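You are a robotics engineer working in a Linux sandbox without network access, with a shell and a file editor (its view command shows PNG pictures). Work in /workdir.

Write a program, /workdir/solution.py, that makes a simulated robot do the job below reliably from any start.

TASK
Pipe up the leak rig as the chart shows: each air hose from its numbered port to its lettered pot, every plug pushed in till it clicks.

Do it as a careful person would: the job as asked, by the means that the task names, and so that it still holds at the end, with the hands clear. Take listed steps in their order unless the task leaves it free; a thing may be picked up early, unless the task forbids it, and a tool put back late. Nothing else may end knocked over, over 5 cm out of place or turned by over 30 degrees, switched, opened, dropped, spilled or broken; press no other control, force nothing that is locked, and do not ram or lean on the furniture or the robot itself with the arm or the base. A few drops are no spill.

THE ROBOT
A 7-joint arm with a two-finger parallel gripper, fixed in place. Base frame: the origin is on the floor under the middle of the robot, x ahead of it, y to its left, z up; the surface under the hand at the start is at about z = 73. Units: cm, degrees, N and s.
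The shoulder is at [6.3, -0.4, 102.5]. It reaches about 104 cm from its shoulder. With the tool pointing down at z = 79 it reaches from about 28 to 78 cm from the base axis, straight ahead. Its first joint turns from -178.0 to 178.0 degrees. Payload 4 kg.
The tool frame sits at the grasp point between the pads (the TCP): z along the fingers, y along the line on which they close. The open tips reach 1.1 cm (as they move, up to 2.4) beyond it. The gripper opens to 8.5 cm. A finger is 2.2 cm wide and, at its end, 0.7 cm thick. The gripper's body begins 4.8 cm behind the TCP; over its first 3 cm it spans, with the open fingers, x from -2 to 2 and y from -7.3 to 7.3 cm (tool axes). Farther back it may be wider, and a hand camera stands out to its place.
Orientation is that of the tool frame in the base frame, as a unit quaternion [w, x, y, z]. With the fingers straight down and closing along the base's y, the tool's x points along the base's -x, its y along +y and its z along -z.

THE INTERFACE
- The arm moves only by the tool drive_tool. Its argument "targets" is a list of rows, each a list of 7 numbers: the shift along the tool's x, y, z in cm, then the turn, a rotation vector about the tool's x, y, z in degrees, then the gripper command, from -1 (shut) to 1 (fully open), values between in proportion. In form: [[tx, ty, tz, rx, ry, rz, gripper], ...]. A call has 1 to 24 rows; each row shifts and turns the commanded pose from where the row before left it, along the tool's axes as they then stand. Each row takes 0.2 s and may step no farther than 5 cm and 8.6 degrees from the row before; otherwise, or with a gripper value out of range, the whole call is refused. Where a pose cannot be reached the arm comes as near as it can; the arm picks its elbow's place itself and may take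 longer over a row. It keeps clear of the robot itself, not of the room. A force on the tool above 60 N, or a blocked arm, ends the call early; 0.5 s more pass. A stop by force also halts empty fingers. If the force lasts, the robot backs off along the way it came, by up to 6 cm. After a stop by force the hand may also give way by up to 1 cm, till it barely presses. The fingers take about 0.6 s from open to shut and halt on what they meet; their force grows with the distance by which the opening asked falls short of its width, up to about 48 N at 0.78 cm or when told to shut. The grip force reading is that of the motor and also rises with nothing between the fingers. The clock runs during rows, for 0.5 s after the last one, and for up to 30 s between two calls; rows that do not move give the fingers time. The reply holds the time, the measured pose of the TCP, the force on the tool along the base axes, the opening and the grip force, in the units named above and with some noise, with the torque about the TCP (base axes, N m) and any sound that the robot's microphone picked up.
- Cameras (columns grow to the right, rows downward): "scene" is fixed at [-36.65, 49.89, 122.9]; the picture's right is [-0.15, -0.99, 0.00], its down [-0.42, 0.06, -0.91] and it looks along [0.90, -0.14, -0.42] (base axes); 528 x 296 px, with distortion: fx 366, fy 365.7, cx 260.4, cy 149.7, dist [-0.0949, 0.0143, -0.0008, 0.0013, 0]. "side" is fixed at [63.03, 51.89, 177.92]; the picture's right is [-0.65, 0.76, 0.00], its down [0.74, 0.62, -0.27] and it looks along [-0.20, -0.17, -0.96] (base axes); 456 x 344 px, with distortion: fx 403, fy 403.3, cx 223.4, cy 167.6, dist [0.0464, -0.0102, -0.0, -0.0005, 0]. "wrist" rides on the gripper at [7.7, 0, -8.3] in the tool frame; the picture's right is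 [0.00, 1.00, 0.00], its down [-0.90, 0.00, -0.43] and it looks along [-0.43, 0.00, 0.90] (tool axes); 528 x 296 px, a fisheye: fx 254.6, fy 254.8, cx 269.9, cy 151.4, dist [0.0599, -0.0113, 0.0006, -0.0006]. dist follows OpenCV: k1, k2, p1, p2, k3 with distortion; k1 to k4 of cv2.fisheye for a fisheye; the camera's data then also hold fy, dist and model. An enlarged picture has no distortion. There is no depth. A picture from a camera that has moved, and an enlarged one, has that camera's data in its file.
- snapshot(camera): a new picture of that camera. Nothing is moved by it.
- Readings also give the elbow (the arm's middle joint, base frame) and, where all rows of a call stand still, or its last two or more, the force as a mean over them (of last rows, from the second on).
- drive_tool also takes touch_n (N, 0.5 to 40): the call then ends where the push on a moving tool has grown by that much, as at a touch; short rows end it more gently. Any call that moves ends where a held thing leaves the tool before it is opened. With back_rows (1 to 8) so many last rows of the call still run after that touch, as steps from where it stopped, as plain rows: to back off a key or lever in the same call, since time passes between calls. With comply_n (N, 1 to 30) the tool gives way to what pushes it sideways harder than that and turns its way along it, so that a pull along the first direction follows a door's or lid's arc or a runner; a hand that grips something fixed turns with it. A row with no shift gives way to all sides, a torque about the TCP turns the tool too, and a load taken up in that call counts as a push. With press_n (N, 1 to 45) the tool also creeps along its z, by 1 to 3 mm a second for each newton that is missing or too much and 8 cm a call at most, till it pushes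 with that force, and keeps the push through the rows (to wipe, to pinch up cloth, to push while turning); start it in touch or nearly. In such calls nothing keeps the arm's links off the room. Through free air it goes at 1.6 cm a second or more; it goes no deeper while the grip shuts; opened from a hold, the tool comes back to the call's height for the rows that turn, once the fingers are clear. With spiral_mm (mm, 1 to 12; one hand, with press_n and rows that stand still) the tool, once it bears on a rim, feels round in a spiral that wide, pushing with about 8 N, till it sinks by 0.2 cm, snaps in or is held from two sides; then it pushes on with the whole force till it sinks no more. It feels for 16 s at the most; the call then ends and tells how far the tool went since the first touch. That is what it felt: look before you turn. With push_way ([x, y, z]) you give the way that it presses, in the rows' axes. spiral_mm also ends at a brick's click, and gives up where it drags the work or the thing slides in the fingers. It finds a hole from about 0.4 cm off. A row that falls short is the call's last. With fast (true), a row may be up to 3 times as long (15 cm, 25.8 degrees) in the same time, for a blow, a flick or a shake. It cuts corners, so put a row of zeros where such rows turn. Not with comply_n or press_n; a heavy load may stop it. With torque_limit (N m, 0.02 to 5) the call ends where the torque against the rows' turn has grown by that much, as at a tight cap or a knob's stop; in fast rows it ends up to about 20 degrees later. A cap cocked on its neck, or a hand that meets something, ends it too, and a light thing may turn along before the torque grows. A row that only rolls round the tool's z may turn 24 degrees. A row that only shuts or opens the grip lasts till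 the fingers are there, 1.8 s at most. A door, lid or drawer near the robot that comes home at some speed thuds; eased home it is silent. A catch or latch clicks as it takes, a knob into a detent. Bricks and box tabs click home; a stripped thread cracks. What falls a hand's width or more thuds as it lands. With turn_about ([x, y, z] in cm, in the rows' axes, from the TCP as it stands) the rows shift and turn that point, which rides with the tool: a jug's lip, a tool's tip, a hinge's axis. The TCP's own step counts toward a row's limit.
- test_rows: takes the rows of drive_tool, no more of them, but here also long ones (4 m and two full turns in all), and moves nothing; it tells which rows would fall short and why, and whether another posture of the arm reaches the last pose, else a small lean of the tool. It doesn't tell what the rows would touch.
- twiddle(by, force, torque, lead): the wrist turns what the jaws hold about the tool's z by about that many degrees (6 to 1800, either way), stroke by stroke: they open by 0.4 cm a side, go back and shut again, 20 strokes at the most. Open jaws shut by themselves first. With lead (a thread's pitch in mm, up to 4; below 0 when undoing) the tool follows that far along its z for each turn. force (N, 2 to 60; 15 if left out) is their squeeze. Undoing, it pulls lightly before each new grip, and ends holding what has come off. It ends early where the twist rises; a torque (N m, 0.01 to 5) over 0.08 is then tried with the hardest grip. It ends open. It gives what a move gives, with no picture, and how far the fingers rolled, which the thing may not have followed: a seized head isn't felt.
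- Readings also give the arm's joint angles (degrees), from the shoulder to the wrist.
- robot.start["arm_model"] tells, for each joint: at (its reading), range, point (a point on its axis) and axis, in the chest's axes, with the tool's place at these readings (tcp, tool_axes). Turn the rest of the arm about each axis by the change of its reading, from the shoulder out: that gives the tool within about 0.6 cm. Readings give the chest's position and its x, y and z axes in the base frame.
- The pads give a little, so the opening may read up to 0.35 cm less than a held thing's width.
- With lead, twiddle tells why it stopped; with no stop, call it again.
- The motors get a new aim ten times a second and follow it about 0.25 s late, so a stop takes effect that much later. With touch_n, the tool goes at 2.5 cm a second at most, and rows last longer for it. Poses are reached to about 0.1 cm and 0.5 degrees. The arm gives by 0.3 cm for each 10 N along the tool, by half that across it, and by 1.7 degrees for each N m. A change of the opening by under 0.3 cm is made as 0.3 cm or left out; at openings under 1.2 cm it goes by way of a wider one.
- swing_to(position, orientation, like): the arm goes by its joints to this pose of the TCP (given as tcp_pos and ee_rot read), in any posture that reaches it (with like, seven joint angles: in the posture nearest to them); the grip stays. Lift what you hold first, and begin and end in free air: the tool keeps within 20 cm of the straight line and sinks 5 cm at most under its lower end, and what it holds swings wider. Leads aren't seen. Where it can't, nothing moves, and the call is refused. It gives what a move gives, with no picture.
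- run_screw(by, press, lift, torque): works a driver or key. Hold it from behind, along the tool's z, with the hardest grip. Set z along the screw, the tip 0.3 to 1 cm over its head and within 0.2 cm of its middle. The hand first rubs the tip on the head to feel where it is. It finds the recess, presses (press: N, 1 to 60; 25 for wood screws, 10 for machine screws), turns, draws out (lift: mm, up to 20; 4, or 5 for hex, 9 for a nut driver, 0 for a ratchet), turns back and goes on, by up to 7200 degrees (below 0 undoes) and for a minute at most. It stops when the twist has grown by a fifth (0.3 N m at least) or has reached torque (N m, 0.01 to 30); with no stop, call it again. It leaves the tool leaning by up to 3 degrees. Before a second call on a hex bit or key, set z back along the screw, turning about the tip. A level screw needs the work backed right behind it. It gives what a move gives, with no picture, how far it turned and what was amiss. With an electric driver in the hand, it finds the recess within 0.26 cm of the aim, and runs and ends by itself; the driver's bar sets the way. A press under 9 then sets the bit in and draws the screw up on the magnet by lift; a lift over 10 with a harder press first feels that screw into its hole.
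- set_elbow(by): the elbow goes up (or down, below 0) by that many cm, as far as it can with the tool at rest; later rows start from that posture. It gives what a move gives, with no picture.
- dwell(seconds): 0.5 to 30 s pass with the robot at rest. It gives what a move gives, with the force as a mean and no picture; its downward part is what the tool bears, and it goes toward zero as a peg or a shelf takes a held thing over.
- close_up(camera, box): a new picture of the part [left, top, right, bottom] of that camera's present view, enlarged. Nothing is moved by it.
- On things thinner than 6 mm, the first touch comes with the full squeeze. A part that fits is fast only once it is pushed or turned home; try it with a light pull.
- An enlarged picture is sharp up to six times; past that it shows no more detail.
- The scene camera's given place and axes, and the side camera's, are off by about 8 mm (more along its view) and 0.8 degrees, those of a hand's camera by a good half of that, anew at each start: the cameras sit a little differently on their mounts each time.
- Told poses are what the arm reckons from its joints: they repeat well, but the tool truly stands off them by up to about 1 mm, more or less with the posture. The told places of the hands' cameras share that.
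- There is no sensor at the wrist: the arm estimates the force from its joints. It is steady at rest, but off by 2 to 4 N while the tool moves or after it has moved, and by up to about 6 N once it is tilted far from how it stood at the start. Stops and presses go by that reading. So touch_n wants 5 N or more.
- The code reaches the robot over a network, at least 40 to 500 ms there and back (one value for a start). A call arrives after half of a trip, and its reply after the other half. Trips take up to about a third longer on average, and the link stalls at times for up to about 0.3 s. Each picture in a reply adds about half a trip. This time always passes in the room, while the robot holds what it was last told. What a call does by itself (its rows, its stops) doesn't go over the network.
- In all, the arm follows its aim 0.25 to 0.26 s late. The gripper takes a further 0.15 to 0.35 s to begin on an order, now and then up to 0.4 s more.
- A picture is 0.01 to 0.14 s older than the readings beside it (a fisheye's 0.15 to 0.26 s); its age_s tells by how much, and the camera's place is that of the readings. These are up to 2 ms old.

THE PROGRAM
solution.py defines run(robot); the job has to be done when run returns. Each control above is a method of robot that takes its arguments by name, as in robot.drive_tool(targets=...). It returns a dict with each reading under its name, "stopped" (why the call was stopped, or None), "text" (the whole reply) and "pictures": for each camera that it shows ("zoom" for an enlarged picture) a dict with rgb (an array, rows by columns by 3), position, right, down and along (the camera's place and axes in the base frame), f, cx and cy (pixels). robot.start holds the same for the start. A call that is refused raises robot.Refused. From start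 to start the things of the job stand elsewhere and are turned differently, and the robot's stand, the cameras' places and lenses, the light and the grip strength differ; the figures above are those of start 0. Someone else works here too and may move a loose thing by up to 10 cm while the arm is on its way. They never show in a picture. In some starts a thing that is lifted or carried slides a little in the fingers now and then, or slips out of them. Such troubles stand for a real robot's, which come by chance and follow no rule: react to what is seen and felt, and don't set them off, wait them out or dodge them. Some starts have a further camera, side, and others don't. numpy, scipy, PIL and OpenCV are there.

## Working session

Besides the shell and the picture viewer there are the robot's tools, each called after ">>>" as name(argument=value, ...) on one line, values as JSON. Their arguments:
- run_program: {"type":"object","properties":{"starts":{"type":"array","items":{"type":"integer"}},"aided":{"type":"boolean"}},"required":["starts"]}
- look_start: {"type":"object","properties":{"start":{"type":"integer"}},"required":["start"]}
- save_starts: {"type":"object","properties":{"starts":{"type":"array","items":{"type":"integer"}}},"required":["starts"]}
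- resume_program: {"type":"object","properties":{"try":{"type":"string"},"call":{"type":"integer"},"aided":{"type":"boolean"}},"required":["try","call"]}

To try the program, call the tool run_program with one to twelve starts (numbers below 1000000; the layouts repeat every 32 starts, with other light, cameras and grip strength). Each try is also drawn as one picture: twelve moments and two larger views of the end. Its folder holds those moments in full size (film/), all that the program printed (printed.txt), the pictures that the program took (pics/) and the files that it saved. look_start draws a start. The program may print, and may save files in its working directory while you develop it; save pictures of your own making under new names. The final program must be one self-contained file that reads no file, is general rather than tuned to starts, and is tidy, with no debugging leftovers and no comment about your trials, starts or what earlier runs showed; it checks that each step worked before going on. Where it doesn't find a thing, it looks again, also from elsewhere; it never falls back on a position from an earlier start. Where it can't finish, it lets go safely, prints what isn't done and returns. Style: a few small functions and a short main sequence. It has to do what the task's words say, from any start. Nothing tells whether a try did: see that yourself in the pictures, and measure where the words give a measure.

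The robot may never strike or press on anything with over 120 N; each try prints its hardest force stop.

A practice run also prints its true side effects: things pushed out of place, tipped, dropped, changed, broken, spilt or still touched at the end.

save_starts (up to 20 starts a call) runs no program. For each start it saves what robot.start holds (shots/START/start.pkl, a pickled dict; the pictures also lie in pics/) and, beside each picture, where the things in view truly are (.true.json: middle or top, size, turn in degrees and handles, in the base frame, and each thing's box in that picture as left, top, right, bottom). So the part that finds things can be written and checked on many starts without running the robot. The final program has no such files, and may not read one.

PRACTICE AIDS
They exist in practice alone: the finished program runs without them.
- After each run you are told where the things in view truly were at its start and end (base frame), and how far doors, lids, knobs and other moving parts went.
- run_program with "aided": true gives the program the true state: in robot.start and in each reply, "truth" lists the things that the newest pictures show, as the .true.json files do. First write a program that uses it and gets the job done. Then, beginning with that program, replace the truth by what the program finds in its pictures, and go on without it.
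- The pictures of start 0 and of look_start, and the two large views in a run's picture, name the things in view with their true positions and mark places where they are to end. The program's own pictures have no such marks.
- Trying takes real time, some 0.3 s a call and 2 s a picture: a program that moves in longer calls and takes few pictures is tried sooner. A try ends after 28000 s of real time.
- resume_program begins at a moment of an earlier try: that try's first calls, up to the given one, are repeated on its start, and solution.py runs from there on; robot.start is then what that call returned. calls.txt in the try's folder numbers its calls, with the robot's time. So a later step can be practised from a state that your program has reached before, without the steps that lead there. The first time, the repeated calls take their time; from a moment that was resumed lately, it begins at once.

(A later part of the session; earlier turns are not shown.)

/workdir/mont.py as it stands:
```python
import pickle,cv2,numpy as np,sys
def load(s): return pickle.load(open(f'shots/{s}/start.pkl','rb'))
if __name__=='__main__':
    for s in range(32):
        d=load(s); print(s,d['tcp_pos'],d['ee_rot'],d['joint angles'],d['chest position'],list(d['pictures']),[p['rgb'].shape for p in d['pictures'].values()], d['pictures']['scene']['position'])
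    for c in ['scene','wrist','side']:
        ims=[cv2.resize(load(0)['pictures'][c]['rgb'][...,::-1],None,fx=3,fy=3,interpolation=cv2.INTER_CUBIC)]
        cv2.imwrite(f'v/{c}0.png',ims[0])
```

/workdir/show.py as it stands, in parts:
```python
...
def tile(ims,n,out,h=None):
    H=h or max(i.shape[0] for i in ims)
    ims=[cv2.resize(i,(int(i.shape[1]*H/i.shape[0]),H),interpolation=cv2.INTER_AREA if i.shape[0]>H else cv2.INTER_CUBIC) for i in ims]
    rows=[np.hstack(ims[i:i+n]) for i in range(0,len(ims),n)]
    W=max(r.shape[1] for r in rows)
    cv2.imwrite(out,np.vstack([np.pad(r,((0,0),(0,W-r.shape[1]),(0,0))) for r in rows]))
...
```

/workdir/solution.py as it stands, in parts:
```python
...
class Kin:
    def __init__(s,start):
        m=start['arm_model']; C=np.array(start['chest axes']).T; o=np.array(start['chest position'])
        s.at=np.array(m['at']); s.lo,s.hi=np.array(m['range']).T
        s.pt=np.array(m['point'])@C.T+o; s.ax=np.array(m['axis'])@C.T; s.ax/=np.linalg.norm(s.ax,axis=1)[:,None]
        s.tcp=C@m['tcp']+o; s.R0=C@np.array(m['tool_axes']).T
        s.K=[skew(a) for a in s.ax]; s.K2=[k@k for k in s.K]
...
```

```bash
mkdir -p /workdir/src && cd /workdir/src && cat > a_base.py <<'E'
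"""Pipe up the leak rig as its chart shows, using the wrist camera.  Units: cm, degrees, N."""
from collections import namedtuple
from itertools import product

import cv2
import numpy as np
from scipy import ndimage
from scipy.optimize import least_squares
from scipy.spatial import ConvexHull, cKDTree
from scipy.spatial.transform import Rotation

UP = np.array([0.0, 0.0, 1.0])
COLOURS = ("red", "yellow", "green", "blue", "black")

# The rig, in its own frame: origin on the table under port 3, x along the ports, y toward the pots.
SOCKETS = {name: np.array([6.0 * (i - 2), y, z])
           for names, y, z in (("12345", 0.0, 4.05), ("ABCDE", 13.0, 6.05)) for i, name in enumerate(names)}
# Its solid parts stand on the table: x, y, half length, half width, rounding, height.
RIG_PARTS = [(0, 6, 15.7, 10.9, 0, 0.8), (0, -1, 14, 2.8, 0, 4.05), (14.7, 5, 1.2, 3, 0.4, 2.6),
             *[(x, y, 0, 0, 0.7, 1.4) for x in (-14.5, 14.5) for y in (-3.8, 15.8)],
             *[(*SOCKETS[pot][:2], 0, 0, 2.5, 6.05) for pot in "ABCDE"]]

# The chart's board, in its own frame: origin at the middle of its foot, x along it, y up its slope.
CHART_LEAN, CHART_HALF, CHART_TOP, CHART_DEPTH = 30.0, 21.0, 30.6, 19.3
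CHART_DOTS = {name: (-17.6 + 4.825 * i, y)
              for names, y in (("12345", 8.2), ("ABCDE", 20.6)) for i, name in enumerate(names)}

# A plug, along its axis from its middle toward its nose.
TIP, FRONT, BACK, TAIL = 2.3, 1.1, -1.65, -2.3
BARREL_RADIUS, NOSE_RADIUS = 0.75, 0.34

CAMERA_AT, CAMERA_TILT = np.array([7.7, 0.0, -8.3]), 25.5
FULL_OPENING = 8.5


class Trouble(Exception):
    """A step did not work."""


# ---------------------------------------------------------------- geometry

def norm(v):
    return np.linalg.norm(v, axis=-1)


def unit(v):
    return v / np.maximum(norm(v), 1e-9)[..., None]


def across(v, axis):
    """The part of v at right angles to a unit axis."""
    return v - axis * np.sum(v * axis, axis=-1, keepdims=True)


def frame(z, x):
    """Axes (as columns) with the given z, and x as near to the given one as can be."""
    z = unit(z)
    z, x = np.broadcast_arrays(z, unit(across(x, z)))
    return np.stack([x, np.cross(z, x), z], axis=-1)


def heading(degrees):
    angle = np.radians(degrees)
    return np.stack([np.cos(angle), np.sin(angle), np.zeros_like(angle)], axis=-1)


def bearing(v):
    return np.degrees(np.arctan2(v[..., 1], v[..., 0]))


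def turn(rotvec):
    """The rotation matrix of a rotation vector in degrees."""
    return Rotation.from_rotvec(rotvec, degrees=True).as_matrix()


def turn_between(start, goal):
    """The rotation vector, in degrees about the axes of start, that leads to goal."""
    return Rotation.from_matrix(start.T @ goal).as_rotvec(degrees=True)


def grid(*ranges):
    """All combinations of the given values, one to a row."""
    return np.stack(np.meshgrid(*ranges, indexing="ij"), axis=-1).reshape(-1, len(ranges)).astype(float)


def hand_spheres(opening):
    """The hand as spheres (x, y, z, radius) in the tool frame."""
    y = opening / 2
    half = [*[(x, y + 0.33, z, 0.33) for x in (-0.78, 0, 0.78) for z in (2.02, 1.2, 0.4, -0.4, -1.1)],
            *[(x, y + 0.85, z, 0.5) for x in (-0.6, 0.6) for z in (1.3, 0.3, -0.7)],
            *[(x, y + out, -2.3, 1.0) for x in (-0.4, 0.4) for out in (1.0, 2.1)],
            (0, y / 2 + 1.3, -4.7, 1.7), (0, y / 2 + 3.4, -4.7, 1.7), (0, 1.6, -7.0, 2.0), (0, 4.7, -7.3, 2.0),
            (0, 2.3, -10, 2.3), (-4.2, 0.6, -9.7, 1.5), (-4.2, 0.6, -11.3, 1.5), (5.6, 2.6, -15.5, 2.4)]
    middle = [(8.2, 0, -10, 2.0), (6, 0, -12.5, 1.6), (0, 0, -12.5, 3.9), (0, 0, -17, 4.4),
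              (0, 0, -22, 4.6), (0, 0, -27, 5.0), (0, 0, -31, 5.5)]
    return np.vstack([half, np.array(half) * [1, -1, 1, 1], middle])


class Chain:
    """The arm's kinematics, for many postures at once."""

    SWIVELS = (-70, -50, -30, -15, 0, 15, 30, 50, 70)

    def __init__(self, start):
        model, chest = start["arm_model"], np.array(start["chest axes"]).T
        self.rest = np.array(model["at"])
        self.low, self.high = np.array(model["range"]).T
        self.points = np.array(model["point"]) @ chest.T + start["chest position"]
        self.axes = unit(np.array(model["axis"]) @ chest.T)
        self.tcp = chest @ model["tcp"] + start["chest position"]
        self.tool = chest @ np.array(model["tool_axes"]).T
        tcp, self.upright_tool, joints, axes = (value[0] for value in self.forward(np.zeros((1, 7))))
        self.shoulder = np.append(joints[0, :2], joints[1, 2])
        self.upper, self.fore, self.hand = np.diff([*joints[1::2, 2], tcp[2]])
        self.signs = np.sign(axes.sum(axis=1))

    def forward(self, q):
        """The TCP, the tool's axes, and each joint's point and axis."""
        rotation, shift, joints, axes = np.tile(np.eye(3), (len(q), 1, 1)), 0.0, [], []
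        for angle, point, axis in zip((q - self.rest).T, self.points, self.axes):
            joints.append(rotation @ point + shift)
            axes.append(rotation @ axis)
            rotation = rotation @ turn(np.outer(angle, axis))
            shift = joints[-1] - rotation @ point
        return rotation @ self.tcp + shift, rotation @ self.tool, np.stack(joints, 1), np.stack(axes, 1)

    def rough_postures(self, tcp, tool, swivel, flip):
        """The closed-form solution for an arm without sideways offsets."""
        reach = tcp - self.hand * tool[..., 2] - self.shoulder
        length, along = norm(reach), unit(reach)
        cosine = (self.upper ** 2 + length ** 2 - self.fore ** 2) / (2 * self.upper * length)
        cosine = np.clip(cosine, -0.999, 0.999)[:, None]
        out = np.einsum("nij,nj->ni", turn(along * swivel[:, None]), unit(across(UP, along)))
        upper = frame(along * cosine + out * np.sqrt(1 - cosine ** 2), -out)
        fore = np.einsum("nij,ni->nj", upper, reach) - self.upper * UP
        bend = np.degrees(np.arctan2(fore[:, 0], fore[:, 2]))
        wrist = (upper @ turn(np.outer(bend, [0, 1, 0]))).transpose(0, 2, 1) @ tool @ self.upright_tool.T

        def angles(m, mirrored):
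            sign = np.where(mirrored, -1.0, 1.0)
            return np.degrees([np.arctan2(sign * m[:, 1, 2], sign * m[:, 0, 2]),
                               sign * np.arccos(np.clip(m[:, 2, 2], -1, 1)),
                               np.arctan2(sign * m[:, 2, 1], -sign * m[:, 2, 0])]).T
        backward = np.sum(upper[:, :2, 2] * along[:, :2], axis=1) < 0
        return np.column_stack([angles(upper, backward), bend, angles(wrist, flip)]) * self.signs

    def postures(self, tcp, tool):
        """Postures that reach the poses: the pose's index, the joint angles and how awkward they are."""
        index, swivel, flip = grid(range(len(tcp)), self.SWIVELS, (0, 1)).T
        index = index.astype(int)
        tcp, tool = tcp[index], tool[index]
        q = self.rough_postures(tcp, tool, swivel, flip > 0)
        for _ in range(4):
            at, axes_at, joints, axes = self.forward(q)
            error = np.hstack([(tcp - at) / 30, Rotation.from_matrix(tool @ axes_at.transpose(0, 2, 1)).as_rotvec()])
            jacobian = np.concatenate([np.cross(axes, at[:, None] - joints) / 30, axes], axis=2)
            gram = jacobian.transpose(0, 2, 1) @ jacobian + 1e-3 * np.eye(6)
            q = q + np.degrees(jacobian @ np.linalg.solve(gram, error[..., None]))[..., 0]
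        room = np.minimum(q - self.low, self.high - q)
        room[:, 3] = np.minimum(q[:, 3] - 12, room[:, 3])
        awkward = (np.sum(np.clip(1 - room / 25, 0, 1) ** 2, axis=1) * 3 + (swivel / 70) ** 2
                   + np.clip(1 - np.abs(q[:, 5]) / 25, 0, 1) + np.clip(np.abs(q[:, 4]) / 60 - 1.5, 0, 2))
        good = (norm(error) < 0.003) & (room.min(axis=1) > 4)
        return index[good], q[good], awkward[good]


# ---------------------------------------------------------------- what stands on the table

class Bench:
    """What is known of the rig, the chart and the hoses."""

    def __init__(self, table):
        self.origin, self.axes = UP * table, np.eye(3)
        self.found = False
        self.chart = None       # origin and axes of the board
        self.seated = {}        # socket name -> colour
        self.hoses = {}         # colour -> points seen on that hose
        self.on_table = []      # points known to lie over the table

    def world(self, points):
        return np.asarray(points, float) @ self.axes.T + self.origin

    def local(self, points):
        return (points - self.origin) @ self.axes

    def socket(self, name):
        return self.world(SOCKETS[name])

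    def distance(self, points):
        """How far the points are from the table, the rig, the seated plugs and the chart."""
        x, y, z = np.moveaxis(self.local(points).astype(np.float32), -1, 0)
        nearest = z
        plugs = [(*SOCKETS[name][:2], 0, 0, BARREL_RADIUS, SOCKETS[name][2] + FRONT - TAIL) for name in self.seated]
        for px, py, half_x, half_y, rounding, top in (RIG_PARTS if self.found else []) + plugs:
            out_x, out_y = np.abs(x - px) - half_x, np.abs(y - py) - half_y
            side = np.hypot(out_x.clip(0), out_y.clip(0)) + np.maximum(out_x, out_y).clip(None, 0) - rounding
            gap = np.hypot(side.clip(0), (z - top).clip(0)) + np.maximum(side, z - top).clip(None, 0)
            nearest = np.minimum(nearest, gap)
        top = CHART_TOP * np.cos(np.radians(CHART_LEAN))
        if self.chart is None:
            return np.minimum(nearest, z - top)
        offset, axes = points - self.chart[0], self.chart[1]
        behind = offset @ np.cross(UP, axes[:, 0])
        faces = [offset @ axes[:, 2], np.abs(offset @ axes[:, 0]) - CHART_HALF, z - top, behind - CHART_DEPTH]
        return np.minimum(nearest, np.max(faces, axis=0) - 0.7)

    def brushing(self, centres, radii, soft):
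        """How deep the spheres reach into the soft points, summed over the last axis."""
        if not len(soft):
            return np.zeros(centres.shape[:-2])
        gap = cKDTree(soft).query(centres, distance_upper_bound=radii.max() + 1)[0]
        return np.clip(radii - gap, 0, 1.5).sum(axis=-1)

    def soft(self, without=None):
        return np.vstack([np.empty((0, 3)), *[points for colour, points in self.hoses.items() if colour != without]])


def placed(spheres, tcp, tool):
    """The centres of tool-frame spheres at each of the poses."""
    return spheres[:, :3] @ np.swapaxes(tool, -1, -2) + tcp[..., None, :]
E
cat > b_arm.py <<'E'


# ---------------------------------------------------------------- moving

class Arm:
    """Moves the robot, and keeps the pose and the opening last asked of it."""

    def __init__(self, robot, bench):
        self.robot, self.bench, self.chain = robot, bench, Chain(robot.start)
        self.opening = min(robot.start["grip_width"], FULL_OPENING)
        self.camera_error = np.zeros(6)
        self.heard = ""
        self.take(robot.start)
        self.aim = self.tcp, self.tool

    def take(self, reply):
        self.reply = reply
        self.tcp, self.q = np.array(reply["tcp_pos"]), np.array(reply["joint angles"])
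        self.tool = Rotation.from_quat(np.roll(reply["ee_rot"], -1)).as_matrix()
        self.force = np.array(reply.get("mean force", reply["force"]))
        self.width = reply["grip_width"]
        self.heard += str(reply.get("heard", ""))

    def line(self, tcp, tool=None, opening=None, still=0, **options):
        """Go straight to a pose; tell whether nothing stopped the move."""
        start, start_tool = self.aim
        tool = start_tool if tool is None else tool
        self.opening = self.opening if opening is None else opening
        rotation, grip = turn_between(start_tool, tool), self.opening / FULL_OPENING * 2 - 1
        count = int(max(norm(tcp - start) / 1.5, norm(rotation) / 6)) + 1
        rows = [[*(tcp - start) @ start_tool @ turn(rotation * i / count) / count, *rotation / count, grip]
                for i in range(count)] + [[0, 0, 0, 0, 0, 0, grip]] * still
        for first in range(0, len(rows), 24):
            self.take(self.robot.drive_tool(targets=np.array(rows[first:first + 24], float).tolist(), **options))
            if self.reply["stopped"] or "out of reach" in self.reply["text"]:
                self.aim = self.tcp, self.tool
                return False
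        self.aim = tcp, tool
        return True

    def grip(self, opening):
        self.line(self.aim[0], opening=opening, still=2)

    def swing(self, q):
        """Go straight through joint space, in hops short enough for the robot to keep to that way."""
        count = int(np.abs(q - self.q).max() / 60) + 1
        hops = np.linspace(self.q, q, count + 1)[1:]
        for hop, tcp, tool in zip(hops, *self.chain.forward(hops)[:2]):
            orientation = np.roll(Rotation.from_matrix(tool).as_quat(), 1)
            try:
                self.take(self.robot.swing_to(position=tcp.tolist(), orientation=orientation.tolist(),
                                              like=hop.tolist()))
            except self.robot.Refused as refusal:
                raise Trouble(f"the arm can't swing there: {refusal}") from refusal
            self.aim = tcp, tool
            if self.reply["stopped"]:
                self.aim = self.tcp, self.tool
                raise Trouble(f"a swing was stopped: {self.reply['stopped']}")

    def spheres(self, q):
        """The hand and the forearm as spheres: their centres in each posture, and their radii."""
        tcp, tool, joints, _ = self.chain.forward(q)
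        hand = hand_spheres(max(self.opening, self.width))
        part = np.linspace(0, 0.8, 5)[:, None]
        forearm = joints[:, None, 3] * (1 - part) + joints[:, None, 5] * part
        return np.concatenate([placed(hand, tcp, tool), forearm], axis=1), np.append(hand[:, 3], [6.0] * len(part))

    def hazard(self, q, margin):
        """A cost for coming within the margin of solid things, and a lesser one for hoses."""
        centres, radii = self.spheres(q)
        lack = np.clip(margin - (self.bench.distance(centres) - radii).min(axis=1), 0, None)
        return 20 * lack + 0.3 * self.bench.brushing(centres, radii + margin, self.bench.soft())

    def effort(self, q, start=None):
        return norm((q - (self.q if start is None else start)) * [1.5, 1.5, 1, 1, 0.8, 0.8, 0.6]) / 100

    def travel(self, q):
        """Go to a posture through free air, by a detour if the straight way is not clear."""
        def cost(vias):
            path = np.concatenate([np.linspace(self.q, vias, 14)[1:], np.linspace(vias, q, 14)[1:-1]])
            return self.hazard(path.reshape(-1, 7), 2.0).reshape(len(path), -1)
        vias = (self.q + q)[None] / 2
        allowed = self.hazard(np.array([self.q, q]), 2.0).max() + 0.2
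        if cost(vias).max() > allowed:
            scatter = np.random.default_rng(0).normal(size=(200, 7)) * np.linspace(8, 40, 200)[:, None]
            vias = np.clip(vias + scatter, self.chain.low + 10, self.chain.high - 10)
            hazards = cost(vias)
            best = np.argmin(hazards.sum(axis=0) + self.effort(vias) + self.effort(vias, q))
            if hazards[:, best].max() > allowed + 20:
                raise Trouble("no clear way for the arm")
            self.swing(vias[best])
        self.swing(q)

    def best_posture(self, tcp, tool, costs=0.0, margin=2.0, start=None):
        """Of several poses, the index of the easiest one to go to, its posture and its cost; or None."""
        tcp, tool = np.reshape(tcp, (-1, 3)), np.reshape(tool, (-1, 3, 3))
        index, q, awkward = self.chain.postures(tcp, tool)
        if not len(q):
            return None
        hazard = self.hazard(q, margin)
        total = np.broadcast_to(costs, len(tcp))[index] + awkward + self.effort(q, start) + hazard
        total[hazard > 20] = np.inf
        best = np.argmin(total)
        return (index[best], q[best], total[best]) if np.isfinite(total[best]) else None

    def picture(self, box):
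        zoom = self.robot.close_up(camera="wrist", box=[float(edge) for edge in box])["pictures"]["zoom"]
        return View(zoom, self.tcp, self.tool, self.width).corrected(self.camera_error)

    def look(self, target, direction, distance, field, roll=None):
        """A picture of the field (a radius) round the target, from about that direction; or None."""
        swerves = np.vstack([np.zeros(3), heading(np.arange(0, 360, 60)) * 0.2])
        choice = grid(np.arange(0, 360, 30), range(len(swerves)), (0, 7, 14))
        along = unit(unit(direction) + swerves[choice[:, 1].astype(int)])
        tool = frame(along, heading(choice[:, 0])) @ turn([0, CAMERA_TILT, 0])
        tcp = target - along * (distance + choice[:, 2:]) - tool @ CAMERA_AT
        costs = 2.0 * (choice[:, 1] > 0) + choice[:, 2] / 4
        if roll is not None:
            costs = costs + 4 * (1 - heading(choice[:, 0]) @ heading(roll))
        for _ in range(3):
            best = self.best_posture(tcp, tool, costs, margin=3.0)
            if best is None:
                break
            try:
                self.travel(best[1])
            except Trouble:
                costs[np.abs(choice[:, 0] - choice[best[0], 0]) < 45] = np.inf
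                continue
            lens = self.robot.start["pictures"]["wrist"]
            half = min(145, lens["f"] * np.arctan2(field, distance + choice[best[0], 2]))
            return self.picture([lens["cx"] - half, lens["cy"] - half, lens["cx"] + half, lens["cy"] + half])
        return None
E
cat > c_see.py <<'E'


# ---------------------------------------------------------------- seeing

class View:
    """An enlarged picture of the wrist camera, with the tool's pose when it was taken."""

    def __init__(self, picture, tcp, tool, opening):
        self.rgb = picture["rgb"].astype(np.float32)
        self.f, self.centre = picture["f"], np.array([picture["cx"], picture["cy"]])
        self.tcp, self.tool, self.opening = tcp, tool, opening
        self.told = np.array(picture["position"]), frame(np.array(picture["along"]), np.array(picture["right"]))
        self.position, self.axes = self.told

    def corrected(self, error):
        """Allow for the way the camera sits on its mount: a shift and a turn in the tool frame."""
        self.position = self.told[0] + self.tool @ error[:3]
        self.axes = turn(self.tool @ error[3:]) @ self.told[1]
        return self

    def project(self, points):
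        local = (points - self.position) @ self.axes
        return local[..., :2] / np.maximum(local[..., 2:], 0.1) * self.f + self.centre

    def ray(self, pixels):
        flat = (pixels - self.centre) / self.f
        return unit(np.concatenate([flat, np.ones_like(flat[..., :1])], axis=-1) @ self.axes.T)

    def on_level(self, pixels, height):
        ray = self.ray(pixels)
        return self.position + ray * (height - self.position[2]) / ray[..., 2:]

    def scale(self, points):
        """Pixels to a cm at these points."""
        return self.f / np.maximum((points - self.position) @ self.axes[:, 2], 0.1)

    def sample(self, image, points, outside=0.0):
        """The image's values where the points show."""
        x, y = np.moveaxis(np.rint(self.project(points)).astype(int), -1, 0)
        inside = (x >= 0) & (y >= 0) & (x < image.shape[1]) & (y < image.shape[0])
        values = image[y * inside, x * inside].astype(np.float32)
        values[~inside] = outside
        return values


def ramp(value, low, high):
    return np.clip((value - low) / (high - low), 0, 1)


def rings(view):
    """The pixels of the holes that have a brass ring round them."""
    red, green, blue = np.moveaxis(view.rgb + 4, -1, 0)
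    brass = (np.minimum(red, green * 1.15) - blue) / red
    found = []
    for level in np.median(brass) + np.array([0.25, 0.33, 0.41]):
        contours, links = cv2.findContours((brass > level).astype(np.uint8), cv2.RETR_CCOMP, cv2.CHAIN_APPROX_NONE)
        for contour in (c for i, c in enumerate(contours) if links[0, i, 3] < 0 and len(c) >= 14):
            (x, y), size, _ = cv2.fitEllipse(contour)
            if min(size) < max(5, max(size) / 1.7) or cv2.contourArea(contour) < 0.7 * size[0] * size[1]:
                continue
            rows, columns = np.ogrid[:red.shape[0], :red.shape[1]]
            rows, columns = np.nonzero(np.hypot(columns - x, rows - y) < 0.37 * max(size))
            values = red[rows, columns]
            bright = np.percentile(values, 85)
            dark = np.clip(0.8 * bright - values, 0, 0.3 * bright)
            if dark.sum() > 0.03 * bright * len(values):
                hole = np.array([columns @ dark, rows @ dark]) / dark.sum()
                if norm(hole - (x, y)) < 0.12 * max(size) and all(norm(hole - other) > 4 for other in found):
                    found.append(hole)
    return np.reshape(found, (-1, 2))


def match_rig(view, table):
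    """The rig's origin and bearing from the pattern of its rings in one picture, or None."""
    model, holes = np.array(list(SOCKETS.values())), rings(view)
    if len(holes) < 7:
        return None
    levels = view.on_level(holes[:, None], table + model[:, 2:])
    best = (6.0, None)
    for i, j, k in product(range(len(holes)), range(len(holes)), (0, 1, 2, 5, 6, 7)):
        step = levels[j, k + 2] - levels[i, k]
        if abs(norm(step) - 12) < 0.8:
            axes = frame(UP, step)
            origin = (levels[i, k] + levels[j, k + 2]) / 2 - axes @ model[k + 1]
            misses = norm(levels - (model @ axes.T + origin)).min(axis=0)
            score = np.clip(1 - (misses / 1.5) ** 2, 0, 1).sum() + 0.5 * unit(origin * [1, 1, 0]) @ axes[:, 1]
            if score > best[0]:
                best = (score, (origin, axes))
    return best[1]


def find_rig(arm, bench):
    """Look down from high up, first where the hand is and then farther round."""
    first = bearing(arm.tcp)
    for offset, radius in product((0, 25, -25, 50, -50, 80, -80), (53, 65)):
        spot = heading(first + offset) * radius + UP * bench.origin[2]
        view = arm.look(spot, 0.2 * unit(spot * [1, 1, 0]) - UP, 50, 32)
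        match = view and match_rig(view, bench.origin[2])
        if match:
            (bench.origin, bench.axes), bench.found = match, True
            return
    raise Trouble("the rig was not found")


def measure_rig(arm, bench):
    """Fit the rig's pose, and the camera's error, to the rings seen from several sides."""
    model, sightings = np.array(list(SOCKETS.values())), []
    for x, y, distance, roll in ((0, 0.1, 34, 90), (0.5, 0.1, 32, 0), (0, 0.6, 30, 90), (-0.5, 0.1, 32, 180),
                                 (0, 0, 28, 220), (0, 0.3, 38, -30), (0, -0.2, 28, 10)):
        view = arm.look(bench.world([0, 6.5, 5]), bench.axes @ [x, y, -1], distance, 17,
                        roll + bearing(bench.axes[:, 0]))
        for hole in rings(view) if view else []:
            misses = norm(view.project(bench.world(model)) - hole) / view.scale(bench.world(model))
            if misses.min() < 2.2:
                sightings.append((view, model[misses.argmin()], hole))
    if len(sightings) < 25:
        raise Trouble("too few of the rig's sockets were seen")

    def errors(x):
        rows = []
        for view, socket, hole in sightings:
            point = frame(UP, heading(x[3])) @ socket + x[:3]
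            rows.append((view.corrected(x[4:]).project(point) - hole) / view.scale(point))
        return np.append(rows, x[4:] * 0.02)
    fit = least_squares(errors, [*bench.origin, bearing(bench.axes[:, 0]), *np.zeros(6)], loss="soft_l1", f_scale=0.03)
    bench.origin, bench.axes, arm.camera_error = fit.x[:3], frame(UP, heading(fit.x[3])), fit.x[4:]
    print("rig", fit.x.round(3), len(sightings), np.median(np.abs(fit.fun)), np.abs(fit.fun).max())
    if np.median(np.abs(fit.fun)) > 0.06:
        raise Trouble("the sockets seen don't fit the rig")


def board_axes(bearings):
    along = heading(bearings)
    lean = np.radians(CHART_LEAN)
    return frame(np.cross(along, UP) * np.cos(lean) + UP * np.sin(lean), along)


def match_chart(view, bench):
    """The pose of the board that fits its teal header, white face and ten dots best, and how well."""
    red, green, blue = np.moveaxis(view.rgb + 8, -1, 0)
    teal = ramp(np.minimum(green, blue * 1.15) / red, 1.2, 1.5) * ramp(blue / green, 1.45, 1.3)
    lowest = view.rgb.min(axis=-1)
    pale = ramp(lowest / np.percentile(lowest, 95), 0.45, 0.7)
    span = np.linspace(-20.3, 20.3, 9)
    marks = [(teal, grid(span, (27.4, 30.0)), 1), (1 - teal, grid(span, (26.2, 31.3)), 0.5),
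             (1 - teal, grid((-21.7, 21.7), (27.6, 29.8)), 0.5), (pale, grid(span, (1.6, 26.2)), 0.7),
             (1 - pale, np.array(list(CHART_DOTS.values())), 1)]
    best = np.append(bench.world([0, 32, 0])[:2], bearing(bench.axes[:, 0]))
    for reach, step, swivel, blur in ((36, 2, 44, 5), (3, 0.5, 6, 2), (0.8, 0.2, 1.6, 1)):
        shifts = np.arange(-reach, reach + step / 2, step)
        poses = best + grid(shifts, shifts, np.arange(-swivel, swivel + step, 2 * step))
        origins, axes = np.insert(poses[:, :2], 2, bench.origin[2], axis=1), board_axes(poses[:, 2])
        score = sum(weight * view.sample(cv2.GaussianBlur(image, (0, 0), blur),
                                         spots @ axes[..., :2].transpose(0, 2, 1) + origins[:, None], 0.3).mean(axis=1)
                    for image, spots, weight in marks) / sum(mark[2] for mark in marks)
        best = poses[score.argmax()]
    return (origins[score.argmax()], axes[score.argmax()]), score.max()
E
cat > t_survey.py <<'E'


import pickle, time
np.set_printoptions(precision=3, suppress=True, linewidth=170)
LOG = []
_pic = Arm.picture
def _picture(self, box):
    r = self.robot.close_up(camera="wrist", box=[float(e) for e in box])
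    LOG.append(dict(tag=TAG[0], pic=r['pictures']['zoom'], tcp=self.tcp, tool=self.tool, width=self.width, truth=r.get('truth'), q=self.q))
    return View(r['pictures']['zoom'], self.tcp, self.tool, self.width).corrected(self.camera_error)
Arm.picture = _picture
TAG = ['']
def run(robot):
    t0 = time.time()
    bench = Bench(73.0); arm = Arm(robot, bench)
    try:
        TAG[0] = 'find'; find_rig(arm, bench); print('rig', bench.origin, bearing(bench.axes[:, 0]), len(LOG))
        TAG[0] = 'chart'
        view = arm.look(bench.world([-3, 38, 13]), bench.axes @ [0, 1, -0.7], 58, 38, bearing(bench.axes[:, 1]))
        bench.chart, s = match_chart(view, bench); print('chart', bench.local(bench.chart[0]), bearing(bench.chart[1][:, 0]) - bearing(bench.axes[:, 0]), s)
        TAG[0] = 'cal'; measure_rig(arm, bench)
        TAG[0] = 'chart2'
        o, ax = bench.chart
        view = arm.look(o + ax @ [-3, 16, 0], -ax[:, 2] - 0.3 * UP, 42, 25, bearing(ax[:, 1]))
        bench.chart, s = match_chart(view, bench); print('chart', bench.local(bench.chart[0]), bearing(bench.chart[1][:, 0]) - bearing(bench.axes[:, 0]), s)
        for side in (-1, 1):
            TAG[0] = f'side{side}'
            for d in ([0, 0.55, -1], [0.4, 0, -1], [-0.4, 0, -1]):
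                arm.look(bench.world([side * 28, 8, 0]), bench.axes @ d, 38, 21)
    except Trouble as e:
        print('TROUBLE', e)
    pickle.dump(dict(log=LOG, origin=bench.origin, axes=bench.axes, chart=bench.chart, err=arm.camera_error, start={k: v for k, v in robot.start.items() if k != 'pictures'}), open('log.pkl', 'wb'))
    print('real', time.time() - t0, 'sim', arm.reply['time'])
E
cd /workdir && cat src/a_base.py src/b_arm.py src/c_see.py src/t_survey.py > solution.py && python3 - <<'E'
from solution import *
from mont import load
d=load(0); C=Chain(d); print(C.shoulder,C.upper,C.fore,C.hand,C.signs)
rng=np.random.default_rng(0)
q=np.array([[33,26,-8,68,4,86,139],[93,84,7,36,33,105,-139.],[40,40,30,110,-20,-30,20]])
t,R,_,_=C.forward(q); t0=time.time(); i,Q,a=C.postures(t,R); print(time.time()-t0); print(np.c_[i,Q,a].round(1))
L=pickle.load(open('runs/013_start0/log.pkl','rb')); b=Bench(73.)
for tag,r in L[:6]:
    v=View(r['pictures']['zoom'],np.zeros(3),np.eye(3),8.5); m=match_rig(v,73.); print(len(rings(v)),m and (m[0],bearing(m[1][:,0])))
    if m: b.origin,b.axes=m
    t0=time.time(); c,s=match_chart(v,b); print('  ',c[0],bearing(c[1][:,0]),s,time.time()-t0)
E
```

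```text
[  6.      0.001 102.49 ] 42.08217004402634 31.431827049335283 30.949990410558 [ 1.  1. -1.  1. -1.  1. -1.]
0.0035588741302490234
[[   0.    76.1   48.3   94.2   69.8  129.3 -105.8    0.6    2.6]
 [   0.    74.2   38.6   75.1   69.8  142.9  -96.4   -8.8    1.5]
 [   0.    65.6   30.4   50.7   69.5  -22.7   89.7  160.2    0.7]
 [   0.    65.7   30.4   50.7   69.5  157.3  -89.7  -19.9    1.6]
 [   0.    53.6   26.5   27.3   69.   -11.4   86.8  151.2    0.1]
 [   0.    53.7   26.5   27.3   68.9  168.6  -86.9  -28.9    3. ]
 [   0.    37.7   25.6    0.    68.2    0.5   85.9  141.8    0. ]
 [   0.    22.4   28.1  -27.    67.5   12.9   87.   132.2    0. ]
 [   0.    22.5   28.1  -27.1   67.5 -167.1  -87.   -47.9    2.7]
 [   0.    11.8   33.1  -49.8   67.    25.2   90.   123.     0.2]
 [   0.    11.9   33.1  -49.8   67.1 -154.8  -90.   -57.1    1.4]
 [   0.     5.1   41.7  -72.9   66.7   40.4   96.6  112.3    0.6]
 [   0.     5.1   41.7  -72.9   66.8 -139.7  -96.6  -67.8    1.4]
 [   0.     3.9   51.   -91.3   66.6   54.2  105.5  103.5    1.9]
 [   0.     3.9   50.9  -91.3   66.8 -125.8 -105.5  -76.6    2.5]
 [   1.   106.7   92.7   68.5   37.5  -21.1  103.  -116.7    1.6]
 [   1.   106.8   92.7   68.5   37.4  158.9 -103.1   63.2    3.1]
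 [   1.   103.5   88.3   49.2   37.1   -3.9  101.3 -124.     0.9]
 [   1.    99.    85.3   29.7   36.6   13.3  101.8 -131.3    0.6]
 [   1.    99.1   85.3   29.7   36.7 -166.7 -101.8   48.6    3.3]
 [   1.    95.1   84.2   14.9   36.2   26.2  103.6 -136.5    0.7]
 [   1.    95.2   84.2   14.9   36.3 -153.9 -103.6   43.4    1.8]
 [   1.    91.1   84.1    0.    35.8   39.   106.4 -141.1    1. ]
 [   1.    91.2   84.1    0.    35.9 -141.  -106.4   38.8    1.9]
 [   1.    87.3   85.   -14.8   35.4   51.8  110.2 -145.     1.6]
 [   1.    87.3   85.   -14.8   35.5 -128.2 -110.1   34.9    2.3]
 [   2.    64.5   67.7   82.7  110.8 -143.3   38.   112.4    1.9]
 [   2.    64.5   67.5   82.7  110.8   36.8  -37.9  -67.6    1. ]
 [   2.    59.7   54.7   65.8  110.7 -160.5   29.4  142.     2.2]
 [   2.    59.6   54.6   65.8  110.6   19.6  -29.4  -38.     0.5]
 [   2.    48.8   44.    44.3  110.3   -6.9  -27.6    0.5    0.2]
 [   2.    35.9   38.9   23.7  109.8  155.4   31.4 -152.8    1.3]
 [   2.    35.8   38.9   23.6  109.8  -24.5  -31.5   27.1    0. ]
 [   2.    19.7   37.5    0.   109.1  144.3   38.4 -132.2    0.9]
 [   2.    19.6   37.5   -0.   109.2  -35.5  -38.5   47.6    0. ]
 [   2.     3.8   40.3  -23.5  108.5  138.9   47.  -116.3    0.9]
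 [   2.     3.7   40.3  -23.5  108.6  -40.9  -47.1   63.5    0. ]
 [   2.    -8.5   46.5  -43.5  108.   137.3   56.4 -103.3    1. ]
 [   2.    -8.5   46.6  -43.5  108.1  -42.6  -56.5   76.5    0.2]
 [   2.   -18.1   58.   -64.2  107.7  138.9   68.8  -88.4    1.3]
 [   2.   -18.1   58.   -64.2  107.8  -40.9  -68.9   91.5    0.5]
 [   2.   -22.    70.9  -80.5  107.6  143.6   80.4  -74.1    1.9]
 [   2.   -22.    71.   -80.5  107.7  -36.3  -80.5  105.8    1. ]]
10 (array([42.476, 36.334, 73.   ]), np.float64(-44.7924707613502))
   [32.022 52.143 73.   ] -91.19247076135021 0.55229175 0.26564836502075195
12 (array([42.047, 36.633, 73.   ]), np.float64(-44.788714504142206))
   [62.891 31.444 73.   ] -12.388714504142207 0.5211632 0.21097064018249512
10 (array([42.068, 36.648, 73.   ]), np.float64(-44.649575661613085))
   [51.456 33.413 73.   ] -46.24957566161308 0.50935763 0.19655656814575195
4 None
   [50.156 66.113 73.   ] -29.849575661613088 0.9792466 0.1920166015625
2 None
   [50.956 65.513 73.   ] -28.249575661613083 0.9865515 0.20698928833007812
2 None
   [50.056 65.713 73.   ] -29.049575661613087 0.9999502 0.1993238925933838
```

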